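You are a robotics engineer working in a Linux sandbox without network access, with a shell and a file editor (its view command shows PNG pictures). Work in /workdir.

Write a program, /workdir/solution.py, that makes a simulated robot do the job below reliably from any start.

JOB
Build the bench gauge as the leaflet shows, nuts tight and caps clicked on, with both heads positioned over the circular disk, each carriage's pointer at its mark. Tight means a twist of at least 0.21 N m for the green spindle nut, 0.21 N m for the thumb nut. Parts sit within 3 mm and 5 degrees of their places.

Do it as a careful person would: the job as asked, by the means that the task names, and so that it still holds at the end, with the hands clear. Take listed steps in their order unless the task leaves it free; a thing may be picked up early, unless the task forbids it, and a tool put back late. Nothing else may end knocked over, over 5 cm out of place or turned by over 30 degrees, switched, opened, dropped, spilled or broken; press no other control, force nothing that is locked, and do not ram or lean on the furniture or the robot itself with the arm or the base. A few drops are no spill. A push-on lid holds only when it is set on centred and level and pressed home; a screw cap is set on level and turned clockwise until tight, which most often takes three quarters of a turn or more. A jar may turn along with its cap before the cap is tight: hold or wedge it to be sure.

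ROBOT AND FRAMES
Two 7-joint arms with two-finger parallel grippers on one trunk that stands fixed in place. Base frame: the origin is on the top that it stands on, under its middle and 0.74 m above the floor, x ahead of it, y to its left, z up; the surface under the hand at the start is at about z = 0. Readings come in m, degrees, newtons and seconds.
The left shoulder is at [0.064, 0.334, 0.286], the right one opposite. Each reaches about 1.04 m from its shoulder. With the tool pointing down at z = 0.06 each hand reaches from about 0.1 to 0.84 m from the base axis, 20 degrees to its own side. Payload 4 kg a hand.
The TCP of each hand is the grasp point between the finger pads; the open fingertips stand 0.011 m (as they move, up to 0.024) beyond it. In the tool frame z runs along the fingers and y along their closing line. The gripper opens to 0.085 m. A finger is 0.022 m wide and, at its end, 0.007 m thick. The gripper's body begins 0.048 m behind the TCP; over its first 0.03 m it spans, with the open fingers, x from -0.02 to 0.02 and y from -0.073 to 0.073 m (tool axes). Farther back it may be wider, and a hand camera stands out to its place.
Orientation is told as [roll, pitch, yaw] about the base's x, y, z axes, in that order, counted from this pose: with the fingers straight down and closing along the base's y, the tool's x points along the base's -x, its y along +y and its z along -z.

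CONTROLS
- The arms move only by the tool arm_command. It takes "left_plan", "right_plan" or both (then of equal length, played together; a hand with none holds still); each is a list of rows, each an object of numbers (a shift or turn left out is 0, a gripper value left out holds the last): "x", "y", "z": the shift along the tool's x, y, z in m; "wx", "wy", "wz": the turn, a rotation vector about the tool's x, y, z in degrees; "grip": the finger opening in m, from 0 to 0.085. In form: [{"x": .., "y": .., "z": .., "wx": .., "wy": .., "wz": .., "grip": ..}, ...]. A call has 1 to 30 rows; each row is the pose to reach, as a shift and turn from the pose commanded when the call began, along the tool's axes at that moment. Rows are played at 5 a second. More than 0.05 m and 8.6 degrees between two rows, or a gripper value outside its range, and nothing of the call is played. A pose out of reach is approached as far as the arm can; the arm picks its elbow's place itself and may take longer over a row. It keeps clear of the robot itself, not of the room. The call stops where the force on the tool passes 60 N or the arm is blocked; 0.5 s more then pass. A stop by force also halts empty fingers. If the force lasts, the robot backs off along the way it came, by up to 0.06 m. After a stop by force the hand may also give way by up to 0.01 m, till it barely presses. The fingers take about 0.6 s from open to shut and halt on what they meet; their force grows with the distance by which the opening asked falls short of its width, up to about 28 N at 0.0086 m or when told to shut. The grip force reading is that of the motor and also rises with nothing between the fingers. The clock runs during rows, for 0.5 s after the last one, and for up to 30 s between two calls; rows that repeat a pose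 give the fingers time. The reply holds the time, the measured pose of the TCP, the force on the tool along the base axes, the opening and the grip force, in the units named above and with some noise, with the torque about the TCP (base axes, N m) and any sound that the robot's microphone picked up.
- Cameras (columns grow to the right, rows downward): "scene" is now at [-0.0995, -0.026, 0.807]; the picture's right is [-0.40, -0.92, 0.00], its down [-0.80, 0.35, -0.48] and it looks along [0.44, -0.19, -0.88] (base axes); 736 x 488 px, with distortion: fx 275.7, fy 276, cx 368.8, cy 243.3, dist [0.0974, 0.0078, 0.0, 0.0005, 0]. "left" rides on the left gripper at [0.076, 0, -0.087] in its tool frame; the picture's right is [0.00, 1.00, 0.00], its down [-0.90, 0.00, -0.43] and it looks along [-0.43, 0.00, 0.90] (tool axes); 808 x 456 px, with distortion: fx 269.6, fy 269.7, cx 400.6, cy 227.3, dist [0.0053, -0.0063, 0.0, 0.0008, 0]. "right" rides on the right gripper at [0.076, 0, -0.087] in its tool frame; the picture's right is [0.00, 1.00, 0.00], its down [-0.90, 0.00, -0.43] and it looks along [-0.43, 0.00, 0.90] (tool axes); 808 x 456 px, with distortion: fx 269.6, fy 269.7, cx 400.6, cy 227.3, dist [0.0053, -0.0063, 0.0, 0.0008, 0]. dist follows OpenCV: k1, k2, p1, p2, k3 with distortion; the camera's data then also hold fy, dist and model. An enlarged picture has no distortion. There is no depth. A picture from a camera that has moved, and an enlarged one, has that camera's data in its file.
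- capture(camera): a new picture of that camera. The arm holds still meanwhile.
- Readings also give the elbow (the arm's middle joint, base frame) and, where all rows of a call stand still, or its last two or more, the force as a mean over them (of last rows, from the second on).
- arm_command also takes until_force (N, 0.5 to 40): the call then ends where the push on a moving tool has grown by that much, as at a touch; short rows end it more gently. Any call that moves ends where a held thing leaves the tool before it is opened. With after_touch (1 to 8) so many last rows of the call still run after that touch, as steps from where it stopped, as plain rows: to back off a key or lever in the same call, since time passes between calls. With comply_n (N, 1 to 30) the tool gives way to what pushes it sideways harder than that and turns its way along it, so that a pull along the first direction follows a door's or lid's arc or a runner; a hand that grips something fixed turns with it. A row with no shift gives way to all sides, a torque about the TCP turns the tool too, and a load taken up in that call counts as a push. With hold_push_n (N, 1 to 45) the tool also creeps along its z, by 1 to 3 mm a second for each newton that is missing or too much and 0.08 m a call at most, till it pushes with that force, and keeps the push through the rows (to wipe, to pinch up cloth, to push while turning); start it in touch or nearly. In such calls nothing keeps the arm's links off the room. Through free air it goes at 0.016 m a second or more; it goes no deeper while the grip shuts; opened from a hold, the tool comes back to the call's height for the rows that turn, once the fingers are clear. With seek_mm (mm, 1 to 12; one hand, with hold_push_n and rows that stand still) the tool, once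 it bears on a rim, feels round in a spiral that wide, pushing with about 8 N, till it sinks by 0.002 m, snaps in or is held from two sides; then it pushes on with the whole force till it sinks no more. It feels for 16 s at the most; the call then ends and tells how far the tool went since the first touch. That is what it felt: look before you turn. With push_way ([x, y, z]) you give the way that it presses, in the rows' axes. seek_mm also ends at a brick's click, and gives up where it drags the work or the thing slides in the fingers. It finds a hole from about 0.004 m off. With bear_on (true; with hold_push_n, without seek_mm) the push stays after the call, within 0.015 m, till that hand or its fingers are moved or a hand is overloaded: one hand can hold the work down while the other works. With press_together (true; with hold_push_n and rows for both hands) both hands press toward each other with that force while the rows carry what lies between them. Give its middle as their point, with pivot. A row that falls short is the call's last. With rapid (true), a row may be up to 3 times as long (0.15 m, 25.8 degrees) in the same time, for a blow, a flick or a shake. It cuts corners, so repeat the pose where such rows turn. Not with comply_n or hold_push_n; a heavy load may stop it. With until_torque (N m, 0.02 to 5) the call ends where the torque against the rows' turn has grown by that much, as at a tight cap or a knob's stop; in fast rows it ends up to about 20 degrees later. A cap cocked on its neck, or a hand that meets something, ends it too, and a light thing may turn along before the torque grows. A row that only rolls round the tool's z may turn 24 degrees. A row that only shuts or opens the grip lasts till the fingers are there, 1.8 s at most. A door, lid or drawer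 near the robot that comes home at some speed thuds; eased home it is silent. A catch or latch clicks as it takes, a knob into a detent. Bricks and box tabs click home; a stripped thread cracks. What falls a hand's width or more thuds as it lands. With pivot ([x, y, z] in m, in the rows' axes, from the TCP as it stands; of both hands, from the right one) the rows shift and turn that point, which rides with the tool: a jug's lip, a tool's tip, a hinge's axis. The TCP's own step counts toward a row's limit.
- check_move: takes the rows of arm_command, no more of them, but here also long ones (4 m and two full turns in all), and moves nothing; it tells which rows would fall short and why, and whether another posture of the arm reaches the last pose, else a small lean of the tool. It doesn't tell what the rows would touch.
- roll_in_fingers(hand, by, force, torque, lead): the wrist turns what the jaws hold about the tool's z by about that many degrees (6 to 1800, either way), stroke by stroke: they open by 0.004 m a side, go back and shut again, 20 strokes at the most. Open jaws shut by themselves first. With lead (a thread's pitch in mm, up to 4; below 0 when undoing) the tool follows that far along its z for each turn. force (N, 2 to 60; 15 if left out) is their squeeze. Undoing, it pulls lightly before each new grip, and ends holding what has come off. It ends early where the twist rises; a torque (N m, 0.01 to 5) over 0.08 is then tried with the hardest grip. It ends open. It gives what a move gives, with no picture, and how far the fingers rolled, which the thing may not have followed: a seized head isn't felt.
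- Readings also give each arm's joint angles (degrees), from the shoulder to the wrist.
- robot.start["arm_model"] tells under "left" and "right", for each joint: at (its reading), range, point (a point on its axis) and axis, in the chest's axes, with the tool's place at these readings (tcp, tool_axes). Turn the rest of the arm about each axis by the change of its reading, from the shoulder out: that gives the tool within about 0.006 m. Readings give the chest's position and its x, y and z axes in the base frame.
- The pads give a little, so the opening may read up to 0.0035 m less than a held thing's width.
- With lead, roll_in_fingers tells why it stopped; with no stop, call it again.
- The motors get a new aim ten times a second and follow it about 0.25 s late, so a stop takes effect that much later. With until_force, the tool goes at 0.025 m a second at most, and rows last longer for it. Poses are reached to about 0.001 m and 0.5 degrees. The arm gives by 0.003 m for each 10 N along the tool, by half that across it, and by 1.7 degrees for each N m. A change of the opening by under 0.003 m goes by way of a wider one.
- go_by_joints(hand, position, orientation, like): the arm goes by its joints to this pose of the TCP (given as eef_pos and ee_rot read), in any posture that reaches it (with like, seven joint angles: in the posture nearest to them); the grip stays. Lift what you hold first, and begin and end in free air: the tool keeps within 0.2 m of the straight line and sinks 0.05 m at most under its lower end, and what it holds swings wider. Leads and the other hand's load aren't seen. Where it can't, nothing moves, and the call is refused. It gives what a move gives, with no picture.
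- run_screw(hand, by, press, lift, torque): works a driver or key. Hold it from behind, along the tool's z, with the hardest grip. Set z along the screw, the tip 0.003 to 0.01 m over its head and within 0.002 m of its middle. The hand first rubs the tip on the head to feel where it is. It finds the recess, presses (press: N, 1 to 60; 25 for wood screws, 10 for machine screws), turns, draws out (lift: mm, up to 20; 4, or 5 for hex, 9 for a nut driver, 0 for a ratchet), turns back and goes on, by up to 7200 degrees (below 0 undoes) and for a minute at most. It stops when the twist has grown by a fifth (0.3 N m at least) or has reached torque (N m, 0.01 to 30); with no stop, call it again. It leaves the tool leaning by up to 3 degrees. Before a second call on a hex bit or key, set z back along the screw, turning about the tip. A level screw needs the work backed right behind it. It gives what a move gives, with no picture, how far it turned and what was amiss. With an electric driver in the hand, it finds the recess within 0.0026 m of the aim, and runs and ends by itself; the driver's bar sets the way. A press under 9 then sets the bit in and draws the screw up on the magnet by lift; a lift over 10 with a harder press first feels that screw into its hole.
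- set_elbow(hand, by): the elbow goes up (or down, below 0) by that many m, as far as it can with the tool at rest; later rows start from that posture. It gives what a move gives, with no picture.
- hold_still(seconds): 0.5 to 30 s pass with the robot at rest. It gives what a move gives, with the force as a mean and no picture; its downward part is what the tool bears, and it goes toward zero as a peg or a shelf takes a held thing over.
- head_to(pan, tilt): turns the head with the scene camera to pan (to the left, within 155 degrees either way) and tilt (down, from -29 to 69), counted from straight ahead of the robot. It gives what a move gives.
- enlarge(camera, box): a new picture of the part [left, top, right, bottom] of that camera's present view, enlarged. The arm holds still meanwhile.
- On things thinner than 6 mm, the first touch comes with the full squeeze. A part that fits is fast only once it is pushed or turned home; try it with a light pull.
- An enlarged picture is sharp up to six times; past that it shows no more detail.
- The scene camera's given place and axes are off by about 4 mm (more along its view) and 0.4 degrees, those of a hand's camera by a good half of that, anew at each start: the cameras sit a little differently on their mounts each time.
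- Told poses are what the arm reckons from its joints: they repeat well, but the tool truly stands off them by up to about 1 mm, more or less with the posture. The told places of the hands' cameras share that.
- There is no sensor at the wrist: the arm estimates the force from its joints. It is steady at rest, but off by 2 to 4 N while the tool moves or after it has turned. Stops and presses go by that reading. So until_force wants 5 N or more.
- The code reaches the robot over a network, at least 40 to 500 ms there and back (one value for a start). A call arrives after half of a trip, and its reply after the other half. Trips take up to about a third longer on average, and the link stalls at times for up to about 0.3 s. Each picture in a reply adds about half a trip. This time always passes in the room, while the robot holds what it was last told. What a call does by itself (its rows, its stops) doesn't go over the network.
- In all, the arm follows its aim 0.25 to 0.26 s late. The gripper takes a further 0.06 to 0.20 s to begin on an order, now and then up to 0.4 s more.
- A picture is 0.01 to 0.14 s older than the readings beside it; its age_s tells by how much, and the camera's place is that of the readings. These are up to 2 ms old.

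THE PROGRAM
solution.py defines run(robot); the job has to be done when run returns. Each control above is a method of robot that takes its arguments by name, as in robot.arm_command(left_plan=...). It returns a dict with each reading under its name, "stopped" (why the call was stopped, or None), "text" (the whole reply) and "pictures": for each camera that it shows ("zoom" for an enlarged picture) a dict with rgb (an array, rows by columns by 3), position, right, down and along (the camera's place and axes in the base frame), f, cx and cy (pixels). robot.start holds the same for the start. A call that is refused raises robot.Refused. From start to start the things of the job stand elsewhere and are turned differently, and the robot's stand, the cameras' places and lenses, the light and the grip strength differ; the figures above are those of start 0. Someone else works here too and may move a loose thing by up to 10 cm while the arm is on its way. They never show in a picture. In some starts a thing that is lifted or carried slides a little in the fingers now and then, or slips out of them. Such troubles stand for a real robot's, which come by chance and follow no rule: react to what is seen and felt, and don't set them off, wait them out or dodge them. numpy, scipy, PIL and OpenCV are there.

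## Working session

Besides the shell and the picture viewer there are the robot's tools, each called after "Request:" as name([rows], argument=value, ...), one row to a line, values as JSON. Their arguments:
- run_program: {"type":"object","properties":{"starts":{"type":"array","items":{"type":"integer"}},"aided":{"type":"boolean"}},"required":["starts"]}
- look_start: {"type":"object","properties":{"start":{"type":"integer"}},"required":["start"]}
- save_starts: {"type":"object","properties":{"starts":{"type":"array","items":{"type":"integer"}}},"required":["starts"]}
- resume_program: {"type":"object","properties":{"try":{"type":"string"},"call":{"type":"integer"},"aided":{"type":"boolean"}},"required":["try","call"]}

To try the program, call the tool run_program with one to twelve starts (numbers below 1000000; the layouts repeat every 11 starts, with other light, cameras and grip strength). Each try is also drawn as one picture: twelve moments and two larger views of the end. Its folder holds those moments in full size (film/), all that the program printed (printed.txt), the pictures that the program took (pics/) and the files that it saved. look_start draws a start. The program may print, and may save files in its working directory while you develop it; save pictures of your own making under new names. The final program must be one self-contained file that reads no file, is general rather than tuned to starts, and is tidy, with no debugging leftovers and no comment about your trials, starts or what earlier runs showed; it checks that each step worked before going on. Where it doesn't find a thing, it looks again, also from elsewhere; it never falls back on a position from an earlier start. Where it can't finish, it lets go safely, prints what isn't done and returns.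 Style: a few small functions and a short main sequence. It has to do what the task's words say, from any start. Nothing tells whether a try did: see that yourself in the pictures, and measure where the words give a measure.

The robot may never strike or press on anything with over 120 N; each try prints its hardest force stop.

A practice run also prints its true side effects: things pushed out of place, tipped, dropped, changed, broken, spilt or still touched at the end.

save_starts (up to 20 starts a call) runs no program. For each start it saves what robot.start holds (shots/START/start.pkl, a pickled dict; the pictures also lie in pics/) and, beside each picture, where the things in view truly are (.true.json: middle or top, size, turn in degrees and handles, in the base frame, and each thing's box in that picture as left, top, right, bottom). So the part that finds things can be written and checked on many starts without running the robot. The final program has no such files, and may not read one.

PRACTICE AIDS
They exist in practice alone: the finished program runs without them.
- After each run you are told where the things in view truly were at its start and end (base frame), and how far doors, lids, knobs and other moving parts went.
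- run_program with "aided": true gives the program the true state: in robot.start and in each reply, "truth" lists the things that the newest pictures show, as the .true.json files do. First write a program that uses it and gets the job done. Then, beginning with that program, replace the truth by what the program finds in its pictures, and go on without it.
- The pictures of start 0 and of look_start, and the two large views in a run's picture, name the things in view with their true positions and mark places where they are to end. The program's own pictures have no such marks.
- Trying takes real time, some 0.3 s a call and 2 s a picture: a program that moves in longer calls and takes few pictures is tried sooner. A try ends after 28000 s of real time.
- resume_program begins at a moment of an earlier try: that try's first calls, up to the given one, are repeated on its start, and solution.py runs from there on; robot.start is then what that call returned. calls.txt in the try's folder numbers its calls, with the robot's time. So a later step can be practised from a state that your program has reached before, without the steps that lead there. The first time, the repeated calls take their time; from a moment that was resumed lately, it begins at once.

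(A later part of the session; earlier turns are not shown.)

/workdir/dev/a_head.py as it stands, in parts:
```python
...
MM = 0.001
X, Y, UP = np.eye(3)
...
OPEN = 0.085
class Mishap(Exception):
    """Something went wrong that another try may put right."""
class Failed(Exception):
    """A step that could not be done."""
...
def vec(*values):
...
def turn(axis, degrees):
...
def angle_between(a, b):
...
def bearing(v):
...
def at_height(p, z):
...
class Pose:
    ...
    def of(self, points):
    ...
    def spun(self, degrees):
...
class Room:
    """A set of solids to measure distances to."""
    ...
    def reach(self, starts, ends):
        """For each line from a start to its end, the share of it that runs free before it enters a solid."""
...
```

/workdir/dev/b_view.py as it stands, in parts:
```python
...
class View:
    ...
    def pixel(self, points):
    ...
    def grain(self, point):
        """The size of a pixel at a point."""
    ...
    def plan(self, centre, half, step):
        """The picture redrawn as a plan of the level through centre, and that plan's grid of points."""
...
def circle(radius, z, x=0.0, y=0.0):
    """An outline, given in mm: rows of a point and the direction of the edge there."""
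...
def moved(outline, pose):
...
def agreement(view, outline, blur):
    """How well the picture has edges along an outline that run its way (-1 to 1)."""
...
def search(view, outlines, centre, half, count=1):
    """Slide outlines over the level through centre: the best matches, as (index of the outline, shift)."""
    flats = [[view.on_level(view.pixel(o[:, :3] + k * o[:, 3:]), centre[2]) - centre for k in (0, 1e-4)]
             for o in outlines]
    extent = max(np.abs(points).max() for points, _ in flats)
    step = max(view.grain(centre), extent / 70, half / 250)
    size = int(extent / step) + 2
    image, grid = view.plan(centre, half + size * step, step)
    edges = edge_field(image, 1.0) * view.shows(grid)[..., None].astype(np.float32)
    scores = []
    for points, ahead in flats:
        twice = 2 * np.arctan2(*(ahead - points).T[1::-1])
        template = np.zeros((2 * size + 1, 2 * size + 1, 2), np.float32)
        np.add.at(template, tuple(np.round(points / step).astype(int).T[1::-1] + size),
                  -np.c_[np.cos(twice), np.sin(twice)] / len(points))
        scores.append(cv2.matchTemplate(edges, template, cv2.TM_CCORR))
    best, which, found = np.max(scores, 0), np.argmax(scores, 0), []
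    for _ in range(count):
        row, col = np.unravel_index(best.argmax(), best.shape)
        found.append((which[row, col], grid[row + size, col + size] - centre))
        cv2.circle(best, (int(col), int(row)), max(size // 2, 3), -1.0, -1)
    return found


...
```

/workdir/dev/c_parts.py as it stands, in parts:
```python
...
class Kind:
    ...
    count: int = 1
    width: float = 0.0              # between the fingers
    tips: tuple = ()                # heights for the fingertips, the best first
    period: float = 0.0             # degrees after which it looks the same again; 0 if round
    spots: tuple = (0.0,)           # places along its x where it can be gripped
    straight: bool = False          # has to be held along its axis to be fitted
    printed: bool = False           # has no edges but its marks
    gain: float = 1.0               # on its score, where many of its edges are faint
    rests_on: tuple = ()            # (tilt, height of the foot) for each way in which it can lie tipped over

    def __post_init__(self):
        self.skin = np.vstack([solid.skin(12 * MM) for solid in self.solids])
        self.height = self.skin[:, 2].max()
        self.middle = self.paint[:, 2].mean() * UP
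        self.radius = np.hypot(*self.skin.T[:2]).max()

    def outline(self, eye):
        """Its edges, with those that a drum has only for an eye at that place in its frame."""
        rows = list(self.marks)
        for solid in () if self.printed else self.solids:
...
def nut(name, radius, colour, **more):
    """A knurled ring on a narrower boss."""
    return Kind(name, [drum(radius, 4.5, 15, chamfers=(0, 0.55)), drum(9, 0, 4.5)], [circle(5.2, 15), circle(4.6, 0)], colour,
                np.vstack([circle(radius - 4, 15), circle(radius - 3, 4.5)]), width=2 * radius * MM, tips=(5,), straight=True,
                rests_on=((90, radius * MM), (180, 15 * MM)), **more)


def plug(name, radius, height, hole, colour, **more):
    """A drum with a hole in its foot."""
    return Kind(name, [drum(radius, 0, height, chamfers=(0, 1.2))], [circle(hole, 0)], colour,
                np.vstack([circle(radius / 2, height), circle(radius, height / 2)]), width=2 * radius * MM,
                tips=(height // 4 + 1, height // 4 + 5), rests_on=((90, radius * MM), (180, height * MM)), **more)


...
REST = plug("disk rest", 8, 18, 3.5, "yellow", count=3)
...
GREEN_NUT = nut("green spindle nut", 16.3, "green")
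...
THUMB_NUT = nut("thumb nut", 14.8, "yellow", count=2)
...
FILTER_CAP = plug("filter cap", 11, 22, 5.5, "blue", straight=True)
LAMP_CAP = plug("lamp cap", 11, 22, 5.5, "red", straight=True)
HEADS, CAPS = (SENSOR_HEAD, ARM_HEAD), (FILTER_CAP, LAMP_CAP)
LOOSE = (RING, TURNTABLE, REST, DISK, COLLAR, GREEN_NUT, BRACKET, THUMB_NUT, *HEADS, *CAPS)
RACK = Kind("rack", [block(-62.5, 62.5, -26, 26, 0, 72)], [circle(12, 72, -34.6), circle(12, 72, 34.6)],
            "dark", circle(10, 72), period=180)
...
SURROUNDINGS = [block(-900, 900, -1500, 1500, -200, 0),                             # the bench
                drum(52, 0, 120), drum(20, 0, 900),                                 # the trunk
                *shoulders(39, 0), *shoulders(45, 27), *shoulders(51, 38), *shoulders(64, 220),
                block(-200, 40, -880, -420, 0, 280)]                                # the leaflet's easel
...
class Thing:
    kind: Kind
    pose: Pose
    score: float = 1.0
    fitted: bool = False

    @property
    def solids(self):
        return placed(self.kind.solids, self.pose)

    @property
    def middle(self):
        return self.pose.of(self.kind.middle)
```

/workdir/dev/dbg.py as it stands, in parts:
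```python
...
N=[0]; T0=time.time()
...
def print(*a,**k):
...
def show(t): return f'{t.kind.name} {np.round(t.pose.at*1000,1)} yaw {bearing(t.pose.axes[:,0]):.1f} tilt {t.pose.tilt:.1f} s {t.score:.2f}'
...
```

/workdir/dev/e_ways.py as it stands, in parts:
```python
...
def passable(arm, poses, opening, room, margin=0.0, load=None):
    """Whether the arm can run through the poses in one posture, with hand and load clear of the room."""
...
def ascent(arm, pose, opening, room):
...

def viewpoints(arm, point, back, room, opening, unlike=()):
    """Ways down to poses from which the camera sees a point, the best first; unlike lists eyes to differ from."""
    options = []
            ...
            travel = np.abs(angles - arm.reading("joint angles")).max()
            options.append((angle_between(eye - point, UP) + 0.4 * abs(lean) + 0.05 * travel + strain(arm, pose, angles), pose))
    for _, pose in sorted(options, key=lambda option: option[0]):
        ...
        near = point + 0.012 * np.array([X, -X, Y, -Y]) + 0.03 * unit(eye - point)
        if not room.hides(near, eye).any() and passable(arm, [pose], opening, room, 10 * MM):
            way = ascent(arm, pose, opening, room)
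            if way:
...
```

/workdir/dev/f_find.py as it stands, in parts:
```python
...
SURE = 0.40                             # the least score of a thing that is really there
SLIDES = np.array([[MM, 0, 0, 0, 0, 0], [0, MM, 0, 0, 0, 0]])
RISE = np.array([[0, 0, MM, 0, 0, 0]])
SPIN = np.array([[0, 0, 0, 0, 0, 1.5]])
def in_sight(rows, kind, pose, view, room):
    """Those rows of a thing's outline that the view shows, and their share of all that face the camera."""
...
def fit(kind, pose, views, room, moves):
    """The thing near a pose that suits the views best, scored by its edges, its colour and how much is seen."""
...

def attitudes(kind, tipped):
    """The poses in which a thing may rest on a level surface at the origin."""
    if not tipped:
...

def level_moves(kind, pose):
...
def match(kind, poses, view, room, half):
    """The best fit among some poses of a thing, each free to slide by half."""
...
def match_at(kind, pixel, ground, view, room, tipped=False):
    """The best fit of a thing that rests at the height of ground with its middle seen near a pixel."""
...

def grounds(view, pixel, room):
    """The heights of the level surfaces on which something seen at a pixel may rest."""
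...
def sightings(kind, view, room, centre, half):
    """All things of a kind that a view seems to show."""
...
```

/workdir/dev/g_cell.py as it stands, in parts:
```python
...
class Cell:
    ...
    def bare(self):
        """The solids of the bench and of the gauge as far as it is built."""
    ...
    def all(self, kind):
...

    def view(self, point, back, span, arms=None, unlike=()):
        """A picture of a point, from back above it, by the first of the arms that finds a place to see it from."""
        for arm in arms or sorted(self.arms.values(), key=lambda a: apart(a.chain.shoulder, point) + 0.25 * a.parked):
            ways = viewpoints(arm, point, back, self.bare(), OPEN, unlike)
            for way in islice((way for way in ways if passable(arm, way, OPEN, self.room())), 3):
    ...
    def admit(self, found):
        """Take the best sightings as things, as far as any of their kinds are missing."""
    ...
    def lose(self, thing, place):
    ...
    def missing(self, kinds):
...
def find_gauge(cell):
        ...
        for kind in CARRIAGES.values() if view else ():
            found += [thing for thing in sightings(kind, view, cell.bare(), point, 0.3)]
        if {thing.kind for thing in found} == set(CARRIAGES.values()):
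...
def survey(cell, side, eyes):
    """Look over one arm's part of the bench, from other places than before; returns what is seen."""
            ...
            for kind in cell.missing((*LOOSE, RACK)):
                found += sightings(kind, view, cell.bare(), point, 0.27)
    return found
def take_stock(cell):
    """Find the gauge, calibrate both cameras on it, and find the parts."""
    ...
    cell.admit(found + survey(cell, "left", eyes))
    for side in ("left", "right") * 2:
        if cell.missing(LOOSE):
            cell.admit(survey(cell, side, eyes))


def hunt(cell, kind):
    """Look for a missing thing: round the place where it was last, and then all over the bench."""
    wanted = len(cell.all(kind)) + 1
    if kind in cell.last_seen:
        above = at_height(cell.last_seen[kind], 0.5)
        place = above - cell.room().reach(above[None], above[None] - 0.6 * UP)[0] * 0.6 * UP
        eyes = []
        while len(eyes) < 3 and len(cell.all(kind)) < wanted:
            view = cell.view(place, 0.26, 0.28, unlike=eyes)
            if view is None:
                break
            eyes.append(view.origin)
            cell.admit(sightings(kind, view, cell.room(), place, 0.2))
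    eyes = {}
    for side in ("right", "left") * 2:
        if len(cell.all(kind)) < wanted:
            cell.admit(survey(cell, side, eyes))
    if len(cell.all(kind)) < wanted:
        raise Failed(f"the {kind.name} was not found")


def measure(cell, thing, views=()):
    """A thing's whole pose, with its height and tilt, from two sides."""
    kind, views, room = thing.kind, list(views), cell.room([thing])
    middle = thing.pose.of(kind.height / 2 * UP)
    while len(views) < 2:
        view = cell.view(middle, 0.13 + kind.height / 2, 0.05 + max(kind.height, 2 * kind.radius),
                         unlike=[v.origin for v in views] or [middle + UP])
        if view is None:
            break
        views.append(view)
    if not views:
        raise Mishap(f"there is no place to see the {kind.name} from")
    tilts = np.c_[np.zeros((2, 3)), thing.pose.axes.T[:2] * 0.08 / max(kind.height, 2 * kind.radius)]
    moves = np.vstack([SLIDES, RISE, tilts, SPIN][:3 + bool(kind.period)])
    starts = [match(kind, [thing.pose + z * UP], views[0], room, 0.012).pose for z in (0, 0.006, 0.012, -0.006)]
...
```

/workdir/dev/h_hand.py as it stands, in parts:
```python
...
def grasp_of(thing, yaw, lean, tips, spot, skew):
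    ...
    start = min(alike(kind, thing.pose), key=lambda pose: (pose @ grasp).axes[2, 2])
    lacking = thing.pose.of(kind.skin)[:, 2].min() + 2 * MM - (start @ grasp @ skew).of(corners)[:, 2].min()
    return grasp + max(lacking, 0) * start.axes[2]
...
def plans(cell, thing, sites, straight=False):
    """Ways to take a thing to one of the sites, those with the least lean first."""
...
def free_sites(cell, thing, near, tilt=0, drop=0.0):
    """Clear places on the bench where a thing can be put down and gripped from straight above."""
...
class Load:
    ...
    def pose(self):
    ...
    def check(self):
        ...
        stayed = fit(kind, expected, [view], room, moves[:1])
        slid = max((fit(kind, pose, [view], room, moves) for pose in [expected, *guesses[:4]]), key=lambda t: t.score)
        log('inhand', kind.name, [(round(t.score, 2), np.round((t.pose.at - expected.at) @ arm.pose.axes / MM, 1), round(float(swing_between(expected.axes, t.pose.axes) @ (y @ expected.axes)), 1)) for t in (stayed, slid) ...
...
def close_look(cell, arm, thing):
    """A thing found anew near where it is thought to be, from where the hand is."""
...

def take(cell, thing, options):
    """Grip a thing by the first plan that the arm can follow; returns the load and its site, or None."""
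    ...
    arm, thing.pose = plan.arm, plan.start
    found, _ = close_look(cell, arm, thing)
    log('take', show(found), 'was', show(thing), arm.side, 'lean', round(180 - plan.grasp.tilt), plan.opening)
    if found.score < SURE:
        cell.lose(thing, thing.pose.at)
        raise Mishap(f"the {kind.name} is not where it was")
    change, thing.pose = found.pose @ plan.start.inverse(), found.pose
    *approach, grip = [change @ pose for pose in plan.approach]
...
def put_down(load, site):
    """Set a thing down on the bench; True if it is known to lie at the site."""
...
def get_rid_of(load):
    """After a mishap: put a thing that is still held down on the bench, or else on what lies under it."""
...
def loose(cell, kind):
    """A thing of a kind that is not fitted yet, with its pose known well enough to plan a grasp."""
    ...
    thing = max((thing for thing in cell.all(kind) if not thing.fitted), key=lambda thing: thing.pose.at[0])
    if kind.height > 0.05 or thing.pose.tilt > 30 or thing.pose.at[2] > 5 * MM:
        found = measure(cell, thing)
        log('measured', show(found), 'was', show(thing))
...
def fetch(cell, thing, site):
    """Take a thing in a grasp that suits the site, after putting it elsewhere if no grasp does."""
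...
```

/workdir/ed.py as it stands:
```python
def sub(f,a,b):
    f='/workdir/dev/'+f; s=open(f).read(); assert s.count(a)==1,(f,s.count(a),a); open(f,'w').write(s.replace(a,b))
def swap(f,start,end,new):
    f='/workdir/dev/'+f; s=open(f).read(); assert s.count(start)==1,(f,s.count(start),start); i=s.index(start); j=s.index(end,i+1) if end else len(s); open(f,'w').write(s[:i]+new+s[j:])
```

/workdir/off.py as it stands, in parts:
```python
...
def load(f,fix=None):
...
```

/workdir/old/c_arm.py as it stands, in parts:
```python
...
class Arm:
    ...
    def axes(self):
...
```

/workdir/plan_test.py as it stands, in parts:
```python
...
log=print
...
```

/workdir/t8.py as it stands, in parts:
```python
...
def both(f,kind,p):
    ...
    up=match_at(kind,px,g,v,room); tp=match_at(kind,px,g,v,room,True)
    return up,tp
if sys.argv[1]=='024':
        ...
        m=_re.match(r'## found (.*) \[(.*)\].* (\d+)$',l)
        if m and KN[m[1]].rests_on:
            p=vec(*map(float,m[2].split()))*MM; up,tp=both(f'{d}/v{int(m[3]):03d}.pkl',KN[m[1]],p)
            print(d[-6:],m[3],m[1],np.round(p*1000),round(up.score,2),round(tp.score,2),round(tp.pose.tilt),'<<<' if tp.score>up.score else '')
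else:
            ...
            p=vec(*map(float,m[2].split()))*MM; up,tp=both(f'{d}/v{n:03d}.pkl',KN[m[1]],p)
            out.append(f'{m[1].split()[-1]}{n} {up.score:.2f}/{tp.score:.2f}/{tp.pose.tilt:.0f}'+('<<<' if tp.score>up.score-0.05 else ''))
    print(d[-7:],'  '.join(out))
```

View /workdir/view/m.png

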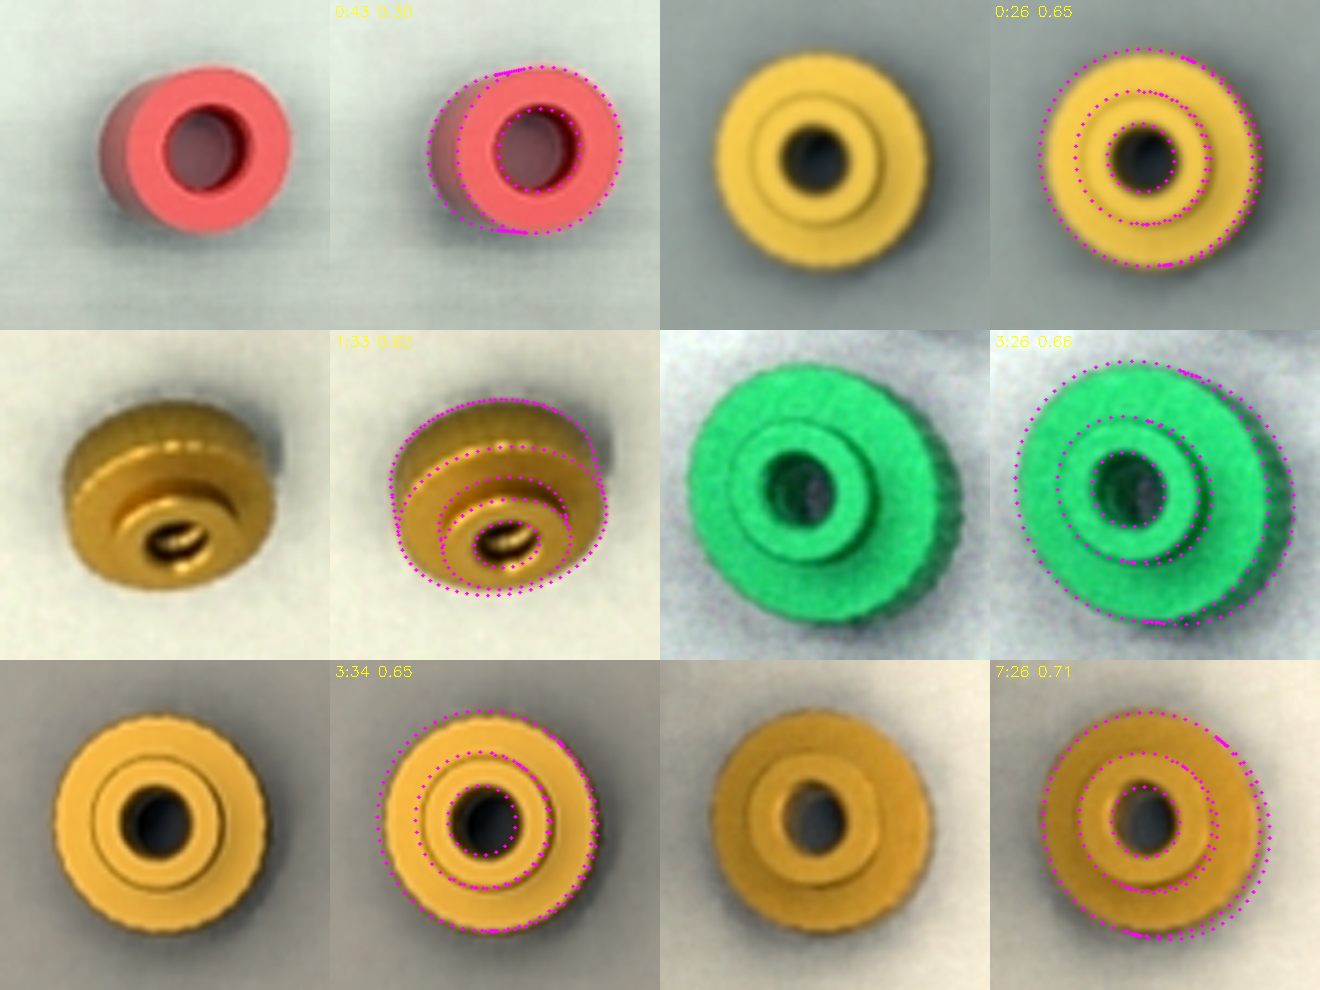

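```bash
cd /workdir; cat > /tmp/e2.py <<'EOF'
exec(open('/workdir/ed.py').read())
sub('c_parts.py','''tipped over

    def __post''','''tipped over
    sole: np.ndarray = None         # an edge of its foot that its top lacks

    def __post''')
sub('c_parts.py','''rests_on=((90, radius * MM), (180, 15 * MM)), **more)''','''rests_on=((90, radius * MM), (180, 15 * MM)), sole=circle(8.8, 0), **more)''')
sub('c_parts.py','''np.vstack([circle(radius / 2, height), circle(radius, height / 2)]), width=2 * radius * MM,
                tips=(height // 4 + 1, height // 4 + 5), rests_on=((90, radius * MM), (180, height * MM)), **more)''',
'''np.vstack([circle(0.7 * radius, 0), circle(radius, height / 2), circle(0.7 * radius, height)]),
                width=2 * radius * MM, tips=(height // 4 + 1, height // 4 + 5),
                rests_on=((90, radius * MM), (180, height * MM)), sole=circle(hole, 0), **more)''')
sub('f_find.py','''def attitudes(''','''def right_way_up(thing, views, room):
    """The thing as it is or end for end, whichever puts its foot where the views show the edge that only a foot has."""
    kind = thing.kind
    if kind.sole is None:
        return thing

    def evidence(pose):
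        soles = [(view, in_sight(kind.sole, kind, pose, view, room)[0]) for view in views
                 if angle_between(pose.at - view.origin, pose.axes[:, 2]) < 70]
        return sum(agreement(view, moved(sole, pose), 1.6) - 0.3 for view, sole in soles if len(sole) > 8)

    turned = thing.pose @ Pose(kind.height * UP, turn(Y, 180))
    return Thing(kind, turned, thing.score) if evidence(turned) > evidence(thing.pose) else thing


def attitudes(''')
EOF
python /tmp/e2.py
python - <<'EOF'
s=open('/workdir/t8.py').read()
s=s.replace("    return up,tp","    ev=-9\n    if kind.sole is not None:\n        tu=up.pose@Pose(kind.height*UP,turn(Y,180)); so=in_sight(kind.sole,kind,tu,v,room)[0]\n        ev=agreement(v,moved(so,tu),1.6) if len(so)>8 else -8\n    tp.ev=ev\n    return up,tp")
s=s.replace("round(tp.pose.tilt),'<<<'","round(tp.pose.tilt),round(tp.ev,2),'<<<'").replace("{tp.pose.tilt:.0f}'","{tp.ev:.2f}'").replace("KN[m[1]].rests_on","KN[m[1]].sole is not None")
open('/workdir/t8.py','w').write(s)
EOF
python t8.py 024 & python t8.py 022 > /tmp/o22; wait; cat /tmp/o22
```

```text
start0 26 thumb nut [436. 248.   0.] 0.75 0.65 180 0.13 
start0 32 thumb nut [302. 133.   0.] 0.86 0.58 180 0.02 
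start0 35 green spindle nut [ 474. -126.    0.] 0.75 0.52 180 0.0 
start0 37 disk rest [ 278. -392.   18.] 0.71 0.64 180 0.0 
start0 39 filter cap [448. -79.  -0.] 0.69 0.62 180 -0.0 
start0 43 lamp cap [ 438. -309.   -0.] 0.43 0.72 180 0.12 <<<
start1 24 green spindle nut [ 465. -193.    0.] 0.82 0.56 180 0.01 
start1 26 thumb nut [327. 232.  15.] 0.74 0.53 180 0.0 
start1 30 disk rest [ 436. -536.    0.] 0.77 0.66 180 0.01 
start1 33 thumb nut [258. 317.   0.] 0.61 0.62 180 0.38 <<<
start1 35 disk rest [ 196. -686.    0.] 0.72 0.64 180 -0.0 
start1 39 disk rest [ 432. -536.   18.] 0.76 0.66 180 0.01 
start1 41 lamp cap [ 473. -391.   -0.] 0.71 0.67 180 0.02 
start1 43 filter cap [485. -72.  -0.] 0.7 0.62 180 0.01 
start3 26 green spindle nut [441. -62.   0.] 0.7 0.66 180 0.17 
start3 30 thumb nut [263.  87.   0.] 0.83 0.56 180 -0.04 
start3 34 thumb nut [341. 203.   0.] 0.71 0.65 180 0.1 
start3 37 lamp cap [ 464. -360.   -0.] 0.64 0.58 180 -0.02 
start3 39 filter cap [477. -53.  -0.] 0.69 0.64 180 -0.03 
start7 26 thumb nut [239.  37.   0.] 0.79 0.71 180 0.48 
start7 30 thumb nut [228. 198.   0.] 0.82 0.59 180 -0.01 
start7 40 disk rest [ 189. -469.    0.] 0.0 0.0 90 -8 
start7 42 disk rest [ 300. -479.    0.] 0.76 0.68 180 -0.01 
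start7 44 lamp cap [ 453. -429.   -0.] 0.72 0.68 180 -0.0 
start7 46 filter cap [435. -83.  -0.] 0.68 0.61 180 0.05 
_start0 rest31 0.84/0.62/0.06  rest35 0.77/0.61/-0.02  rest39 0.81/0.60/-0.01  nut48 0.60/0.31/0.02  nut67 0.63/0.30/0.00  nut72 0.60/0.31/0.00  cap89 0.77/0.53/-0.01  cap93 0.78/0.56/-0.04
_start1 rest32 0.79/0.58/0.00  rest37 0.74/0.63/-0.06  rest41 0.80/0.65/-0.01  nut50 0.57/0.27/-0.02  nut68 0.56/0.29/-0.02  nut73 0.59/0.33/0.00  cap107 0.73/0.60/0.05  cap111 0.73/0.61/0.06
start10 rest32 0.82/0.57/-0.03  rest37 0.80/0.56/0.02  rest41 0.83/0.60/-0.04  nut50 0.60/0.30/-0.02  nut66 0.60/0.31/0.01  nut71 0.57/0.32/0.02  nut73 0.62/0.32/-0.02  cap91 0.73/0.53/0.01  cap95 0.82/0.54/-0.02
_start2 rest31 0.79/0.57/-0.02  rest35 0.76/0.51/-0.01  rest39 0.77/0.44/0.00  nut50 0.56/0.29/-0.03  nut67 0.59/0.29/0.04  nut72 0.59/0.29/-0.04  cap89 0.70/0.58/0.01  cap93 0.68/0.54/-0.00
_start3 rest33 0.79/0.62/-0.07  rest37 0.78/0.60/0.01  rest41 0.78/0.63/0.10  nut50 0.57/0.27/-0.00
_start4 rest33 0.86/0.61/-0.02  rest37 0.81/0.61/0.02  rest41 0.80/0.61/-0.02  nut50 0.60/0.27/-0.05  nut66 0.59/0.30/0.00  nut71 0.60/0.32/0.03  cap88 0.77/0.59/0.02  cap92 0.79/0.58/-0.06
_start5 rest32 0.77/0.61/0.01  rest36 0.77/0.58/-0.13  rest40 0.79/0.57/0.01  nut49 0.58/0.24/-0.01  nut71 0.55/0.28/-0.06  nut76 0.55/0.30/-0.00  cap93 0.71/0.60/0.01  cap97 0.71/0.60/0.09
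_start6 rest31 0.82/0.59/0.04
_start7 rest35 0.85/0.65/-0.04  rest43 0.81/0.62/-0.01  rest47 0.82/0.67/-0.01  nut57 0.58/0.28/0.05  nut74 0.63/0.34/0.01  nut79 0.57/0.29/0.02  cap96 0.77/0.61/-0.03  cap100 0.79/0.65/-0.03
_start8 rest39 0.76/0.62/-0.05  rest43 0.80/0.62/-0.02  rest47 0.79/0.56/0.05  nut56 0.60/0.30/-0.04  nut73 0.63/0.31/0.06  nut78 0.53/0.21/0.01  nut80 0.63/0.32/0.00  cap97 0.75/0.57/0.02  cap101 0.78/0.56/-0.01
_start9 rest31 0.82/0.58/-0.06  rest33 0.78/0.59/-0.01  rest37 0.77/0.54/-0.02  rest42 0.78/0.63/-0.02  nut51 0.57/0.28/-0.02  nut67 0.60/0.33/-0.04  nut72 0.57/0.29/0.01  cap90 0.74/0.57/0.05  cap94 0.73/0.57/-0.08
```

```bash
cd /workdir; cat > t10.py <<'EOF'
__name__='x'
exec(open('plan_test.py').read())
room=Room(SURROUNDINGS)
def ev(f,kind,p):
    v=load(f); px=v.pixel(p+kind.middle)
    up=match_at(kind,px,0,v,room)
    tu=fit(kind,up.pose@Pose(kind.height*UP,turn(Y,180)),[v],room,SLIDES)
    r0=np.hypot(*kind.sole[0,:2])/MM
    return round(up.score,2),round(tu.score,2),round(v.grain(p)/MM,2),np.round([agreement(v,moved(circle(r0+d,0),tu.pose),1.2) for d in (-1,-.5,0,.5,1)],2)
for r,n,kind,x,y in [(0,43,LAMP_CAP,438,-309),(0,26,THUMB_NUT,436,248),(1,33,THUMB_NUT,258,317),(3,26,GREEN_NUT,441,-62),(3,34,THUMB_NUT,341,203),(7,26,THUMB_NUT,239,37),(0,32,THUMB_NUT,302,133),(0,35,GREEN_NUT,474,-126),(0,39,FILTER_CAP,448,-79),(1,30,REST,436,-536),(1,35,REST,196,-686),(1,41,LAMP_CAP,473,-391)]:
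    print(r,n,kind.name,*ev(f'runs/024_start{r}/v{n:03d}.pkl',kind,vec(x,y,0)*MM))
import re as _re
KN={k.name:k for k in LOOSE}
for d in sorted(glob.glob('runs/022*'))[:5]:
    for l in open(d+'/log.txt'):
        m=_re.match(r'\d+ . look (\d+)',l)
        if m: n=int(m[1])
        m=_re.match(r'take (.*?) \[(.*?)\].* s ([\d.]+) was',l)
        if m and KN[m[1]].sole is not None and float(m[3])>0.4:
            print(d[-2:],m[1][-5:],ev(f'{d}/v{n:03d}.pkl',KN[m[1]],vec(*map(float,m[2].split()))*MM)[3].max(),end='; ')
EOF
python t10.py
```

```text
0 43 lamp cap 0.43 0.39 0.65 [0.05 0.16 0.27 0.28 0.23]
0 26 thumb nut 0.75 0.65 0.64 [0.42 0.43 0.6  0.53 0.37]
1 33 thumb nut 0.61 0.62 0.78 [0.25 0.37 0.47 0.49 0.4 ]
3 26 green spindle nut 0.7 0.66 0.67 [0.43 0.5  0.35 0.27 0.24]
3 34 thumb nut 0.71 0.65 0.63 [0.41 0.47 0.6  0.48 0.32]
7 26 thumb nut 0.79 0.71 0.64 [0.34 0.57 0.56 0.36 0.24]
0 32 thumb nut 0.86 0.58 0.65 [ 0.06  0.05  0.03  0.02 -0.01]
0 35 green spindle nut 0.75 0.52 0.64 [0.05 0.02 0.   0.01 0.  ]
0 39 filter cap 0.69 0.62 0.64 [ 0.02  0.01  0.    0.   -0.  ]
1 30 disk rest 0.77 0.66 0.64 [ 0.01  0.02 -0.   -0.01 -0.  ]
1 35 disk rest 0.72 0.64 0.64 [-0.05 -0.01  0.04 -0.    0.02]
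1 41 lamp cap 0.71 0.67 0.64 [-0.02 -0.01  0.02  0.02  0.02]
t0  rest 0.03; t0  rest 0.02; t0  rest 0.02; t0 e nut 0.04; t0 b nut 0.03; t0 b nut 0.01; t0 r cap 0.02; t0 p cap 0.03; t1  rest 0.05; t1  rest -0.01; t1  rest 0.07; t1 e nut 0.07; t1 b nut 0.06; t1 b nut 0.02; t1 r cap 0.08; t1 p cap 0.09; 10  rest 0.01; 10  rest 0.01; 10  rest 0.01; 10 e nut 0.03; 10 b nut 0.06; 10 b nut 0.04; 10 b nut 0.03; 10 r cap 0.05; 10 p cap 0.04; t2  rest 0.02; t2  rest 0.02; t2  rest 0.09; t2 e nut 0.1; t2 b nut 0.01; t2 b nut 0.0; t2 r cap 0.06; t2 p cap 0.02; t3  rest 0.03; t3  rest 0.04; t3  rest 0.09; t3 e nut 0.07; 
```

```bash
cd /workdir; cat > /tmp/e3.py <<'EOF'
exec(open('/workdir/ed.py').read())
sub('f_find.py','''1.6) - 0.3 for view''','''1.2) - 0.2 for view''')
sub('f_find.py','''    turned = thing.pose @ Pose(kind.height * UP, turn(Y, 180))
    return Thing(kind, turned, thing.score) if evidence(turned) > evidence(thing.pose) else thing
''','''    turned = fit(kind, thing.pose @ Pose(kind.height * UP, turn(Y, 180)), views, room, SLIDES)
    return turned if evidence(turned.pose) > evidence(thing.pose) else thing
''')
sub('f_find.py','''def grounds(''','''def lying_or_standing(thing, view, room):
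    """The best fits of a thing that stands, and of one that is tipped over, in the place of this one."""
    return [match_at(thing.kind, view.pixel(thing.middle), thing.lowest, view, room, tipped) for tipped in (False, True)]


def best(things):
    return max(things, key=lambda thing: thing.score)


def grounds(''')
sub('c_parts.py','''    fitted: bool = False
''','''    fitted: bool = False
    measured: bool = False          # whether its pose comes from two views
''')
sub('c_parts.py','''        return self.pose.of(self.kind.middle)
''','''        return self.pose.of(self.kind.middle)

    @property
    def lowest(self):
        return self.pose.of(self.kind.skin)[:, 2].min()
''')
sub('h_hand.py','thing.pose.of(kind.skin)[:, 2].min() + 2 * MM','thing.lowest + 2 * MM')
sub('b_view.py','''    best, which, found = np.max(scores, 0), np.argmax(scores, 0), []
    for _ in range(count):
        row, col = np.unravel_index(best.argmax(), best.shape)''','''    top, which, found = np.max(scores, 0), np.argmax(scores, 0), []
    for _ in range(count):
        row, col = np.unravel_index(top.argmax(), top.shape)''')
sub('b_view.py','cv2.circle(best, ','cv2.circle(top, ')
sub('e_ways.py','''def viewpoints(arm, point, back, room, opening, unlike=()):
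    """Ways down to poses from which the camera sees a point, the best first; unlike lists eyes to differ from."""''','''def viewpoints(arm, point, back, room, unlike, side):
    """Ways down to poses from which the camera sees a point, best from that side; unlike lists eyes to differ from."""''')
sub('e_ways.py','''angle_between(eye - point, UP) + 0.4 * abs(lean)''','''angle_between(eye - point, side) + 0.4 * abs(lean)''')
sub('e_ways.py','''passable(arm, [pose], opening, room, 10 * MM):
            way = ascent(arm, pose, opening, room)''','''passable(arm, [pose], OPEN, room, 10 * MM):
            way = ascent(arm, pose, OPEN, room)''')
sub('g_cell.py','arms=None, unlike=()):','arms=None, unlike=(), side=UP):')
sub('g_cell.py','self.bare(), OPEN, unlike)','self.bare(), unlike, side)')
sub('g_cell.py','found += sightings(kind, view, cell.bare(), point, 0.27)','found += sightings(kind, view, cell.room(cell.all(kind)), point, 0.27)')
sub('g_cell.py','found += [thing for thing in sightings(kind, view, cell.bare(), point, 0.3)]','found += sightings(kind, view, cell.bare(), point, 0.3)')
swap('g_cell.py','''    for side in ("left", "right") * 2:
        if cell.missing(LOOSE):''',None,'''    for side in ("left", "right") * 2:
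        if cell.missing(LOOSE):
            cell.admit(survey(cell, side, eyes))


def hunt(cell, kind):
    """Look for a missing thing: round the place where it was last, all over the bench, and then for everything anew."""
    def lacking():
        return all(thing.fitted for thing in cell.all(kind))

    if kind in cell.last_seen:
        above = at_height(cell.last_seen[kind], 0.5)
        place = above - cell.room().reach(above[None], above[None] - 0.6 * UP)[0] * 0.6 * UP
        eyes = []
        while len(eyes) < 3 and lacking():
            view = cell.view(place, 0.26, 0.28, unlike=eyes)
            if view is None:
                break
            eyes.append(view.origin)
            cell.admit(sightings(kind, view, cell.room(cell.all(kind)), place, 0.2))
    eyes = {}
    for side in ("right", "left") * 2:
        if lacking():
            cell.admit(survey(cell, side, eyes))
    if lacking():
        cell.things = [thing for thing in cell.things if thing.fitted or thing.kind in (RACK, *HEADS)]
        cell.admit(survey(cell, "right", {}) + survey(cell, "left", {}))
    if lacking():
        raise Failed(f"the {kind.name} was not found")


def two_views(cell, thing, views):
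    """Pictures of a thing from two sides; of a small one that lies, from its two ends."""
    kind, views = thing.kind, list(views)
    middle = thing.pose.of(kind.height / 2 * UP)
    ends = thing.pose.axes[:, 2] * (kind.sole is not None and 30 < thing.pose.tilt < 150)
    for side in (UP + ends, UP - ends)[len(views):]:
        view = cell.view(middle, 0.13 + kind.height / 2, 0.05 + max(kind.height, 2 * kind.radius),
                         unlike=[v.origin for v in views] or [middle + UP], side=side)
        views += [view] if view else []
    if not views:
        raise Mishap(f"there is no place to see the {kind.name} from")
    return views


def measure(cell, thing, views=()):
    """A thing's whole pose, with its height and tilt, from two sides."""
    kind, views, room = thing.kind, two_views(cell, thing, views), cell.room([thing])

    def free_fit(start):
        tilts = np.c_[np.zeros((2, 3)), start.pose.axes.T[:2] * 0.08 / max(kind.height, 2 * kind.radius)]
        return fit(kind, start.pose, views, room, np.vstack([SLIDES, RISE, tilts, SPIN][:3 + bool(kind.period)]))

    starts = [match(kind, [thing.pose + z * UP], views[0], room, 0.012) for z in (0, 0.006, 0.012, -0.006)]
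    if kind.sole is not None:
        starts += lying_or_standing(thing, views[0], room)
    found = right_way_up(best(map(free_fit, starts)), views, room)
    if found.pose.tilt < 4 and found.pose.at[2] < 4 * MM:
        standing = Pose(at_height(found.middle, 0)).spun(bearing(found.pose.axes[:, 0]))
        return fit(kind, standing, views, room, level_moves(kind, standing))
    return found
''')
sub('h_hand.py','''        slid = max((fit(kind, pose, [view], room, moves) for pose in [expected, *guesses[:4]]), key=lambda t: t.score)''',
'''        slid = best(fit(kind, pose, [view], room, moves) for pose in [expected, *guesses[:4]])''')
sub('h_hand.py','''    found, _ = close_look(cell, arm, thing)
    log('take', show(found), 'was', show(thing), arm.side, 'lean', round(180 - plan.grasp.tilt), plan.opening)
    if found.score < SURE:
        cell.lose(thing, thing.pose.at)
        raise Mishap(f"the {kind.name} is not where it was")
''','''    found = last_look(cell, arm, thing)
    log('take', show(found), 'was', show(thing), arm.side, 'lean', round(180 - plan.grasp.tilt), plan.opening)
''')
sub('h_hand.py','''def take(cell''','''def last_look(cell, arm, thing):
    """A thing as the hand finds it before it grips: still there, and not tipped over unnoticed."""
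    kind, room = thing.kind, cell.room([thing])
    found, view = close_look(cell, arm, thing)
    if kind.rests_on and not thing.measured:
        other = right_way_up(best([found, *lying_or_standing(thing, view, room)[1:]]), [view], room)
        if other.score > SURE and other.pose.tilt > 30:
            thing.pose = other.pose
            raise Mishap(f"the {kind.name} lies tipped over")
    if found.score < SURE:
        cell.lose(thing, thing.pose.at)
        raise Mishap(f"the {kind.name} is not where it was")
    return found


def take(cell''')
sub('h_hand.py','''    if kind.height > 0.05 or thing.pose.tilt > 30 or thing.pose.at[2] > 5 * MM:
''','''    thing.measured = kind.height > 0.05 or thing.pose.tilt > 30 or thing.pose.at[2] > 5 * MM
    if thing.measured:
''')
EOF
python /tmp/e3.py
cat > dev/t_tumble.py <<'EOF'


def tumble(cell, kind, flip):
    thing = max(cell.all(kind), key=lambda t: t.pose.at[0])
    for tilt in (90, 180)[:1 + flip]:
        taken = None
        for drop in (0.001, 0.005, 0.011):
            taken = taken or take(cell, thing, plans(cell, thing, free_sites(cell, thing, thing.pose.at, tilt, drop)))
        if not taken: print('cannot tumble', kind.name, tilt); break
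        put_down(*taken)
        if tilt == 90 and flip: thing.pose = measure(cell, thing).pose; thing.measured = True; log('lying', show(thing))
    print('tumbled', show(thing))
    cell.lose(thing, thing.pose.at + vec(0.02, 0.01, 0))


def build(cell):
    take_stock(cell)
    yield "spacer ring"
    seed = int(abs(cell.gauge.at[1]) * 1e6)
    for k, kind in enumerate((REST, GREEN_NUT, THUMB_NUT, LAMP_CAP)):
        try:
            tumble(cell, kind, (seed + k) % 3 > 0)
        except Mishap as m:
            print('tumble:', m); continue
        for t in cell.all(kind): t.fitted = True
        for _ in range(5):
            load = None
            try:
                thing = loose(cell, kind)
                load, site = fetch(cell, thing, free_sites(cell, thing, vec(0.4, -0.45, 0))[0])
                print('righted', put_down(load, site), show(thing), N[0])
                break
            except Mishap as m:
                print(m)
                if load: get_rid_of(load)
            except Failed as m:
                print(m); break
EOF
./mk.sh dev/dbg.py dev/t_tumble.py; python pt2.py
```

```text
1941 solution.py
disk rest 0.13 -0.364
   direct right lean 45 yaw -254 0.03 skew 0.006 20 sh 43 4.4
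   reloc right lean 45 yaw -254 0.03 skew 0.006 20 sh 43 4.3
disk rest 0.145 -0.262
   reloc left lean 30 yaw -60 0.03 skew 0.0 0 sh 57 2.5
   reloc left lean 30 yaw -25 0.03 skew 0.006 20 sh 55 8.8
disk rest 0.152 -0.256
   reloc left lean 30 yaw -25 0.03 skew 0.006 20 sh 63 6.6
   reloc left lean 30 yaw -65 0.03 skew -0.006 20 sh 59 8.2
   reloc left lean 45 yaw -30 0.062 skew 0.016 0 sh 57 13.5
   reloc left lean 45 yaw -210 0.062 skew -0.016 0 sh 57 16.8
disk rest 0.084 -0.404
   direct right lean 45 yaw -240 0.03 skew 0.0 0 sh 55 1.9
   direct right lean 45 yaw -256 0.03 skew -0.006 20 sh 58 4.8
   direct right lean 45 yaw -224 0.03 skew 0.006 20 sh 50 5.6
   reloc right lean 45 yaw -240 0.03 skew 0.0 0 sh 55 1.9
   reloc right lean 45 yaw -256 0.03 skew -0.006 20 sh 58 5.7
   reloc right lean 45 yaw -224 0.03 skew 0.006 20 sh 50 6.3
   reloc right lean 45 yaw -76 0.03 skew 0.006 20 sh 58 8.9
```

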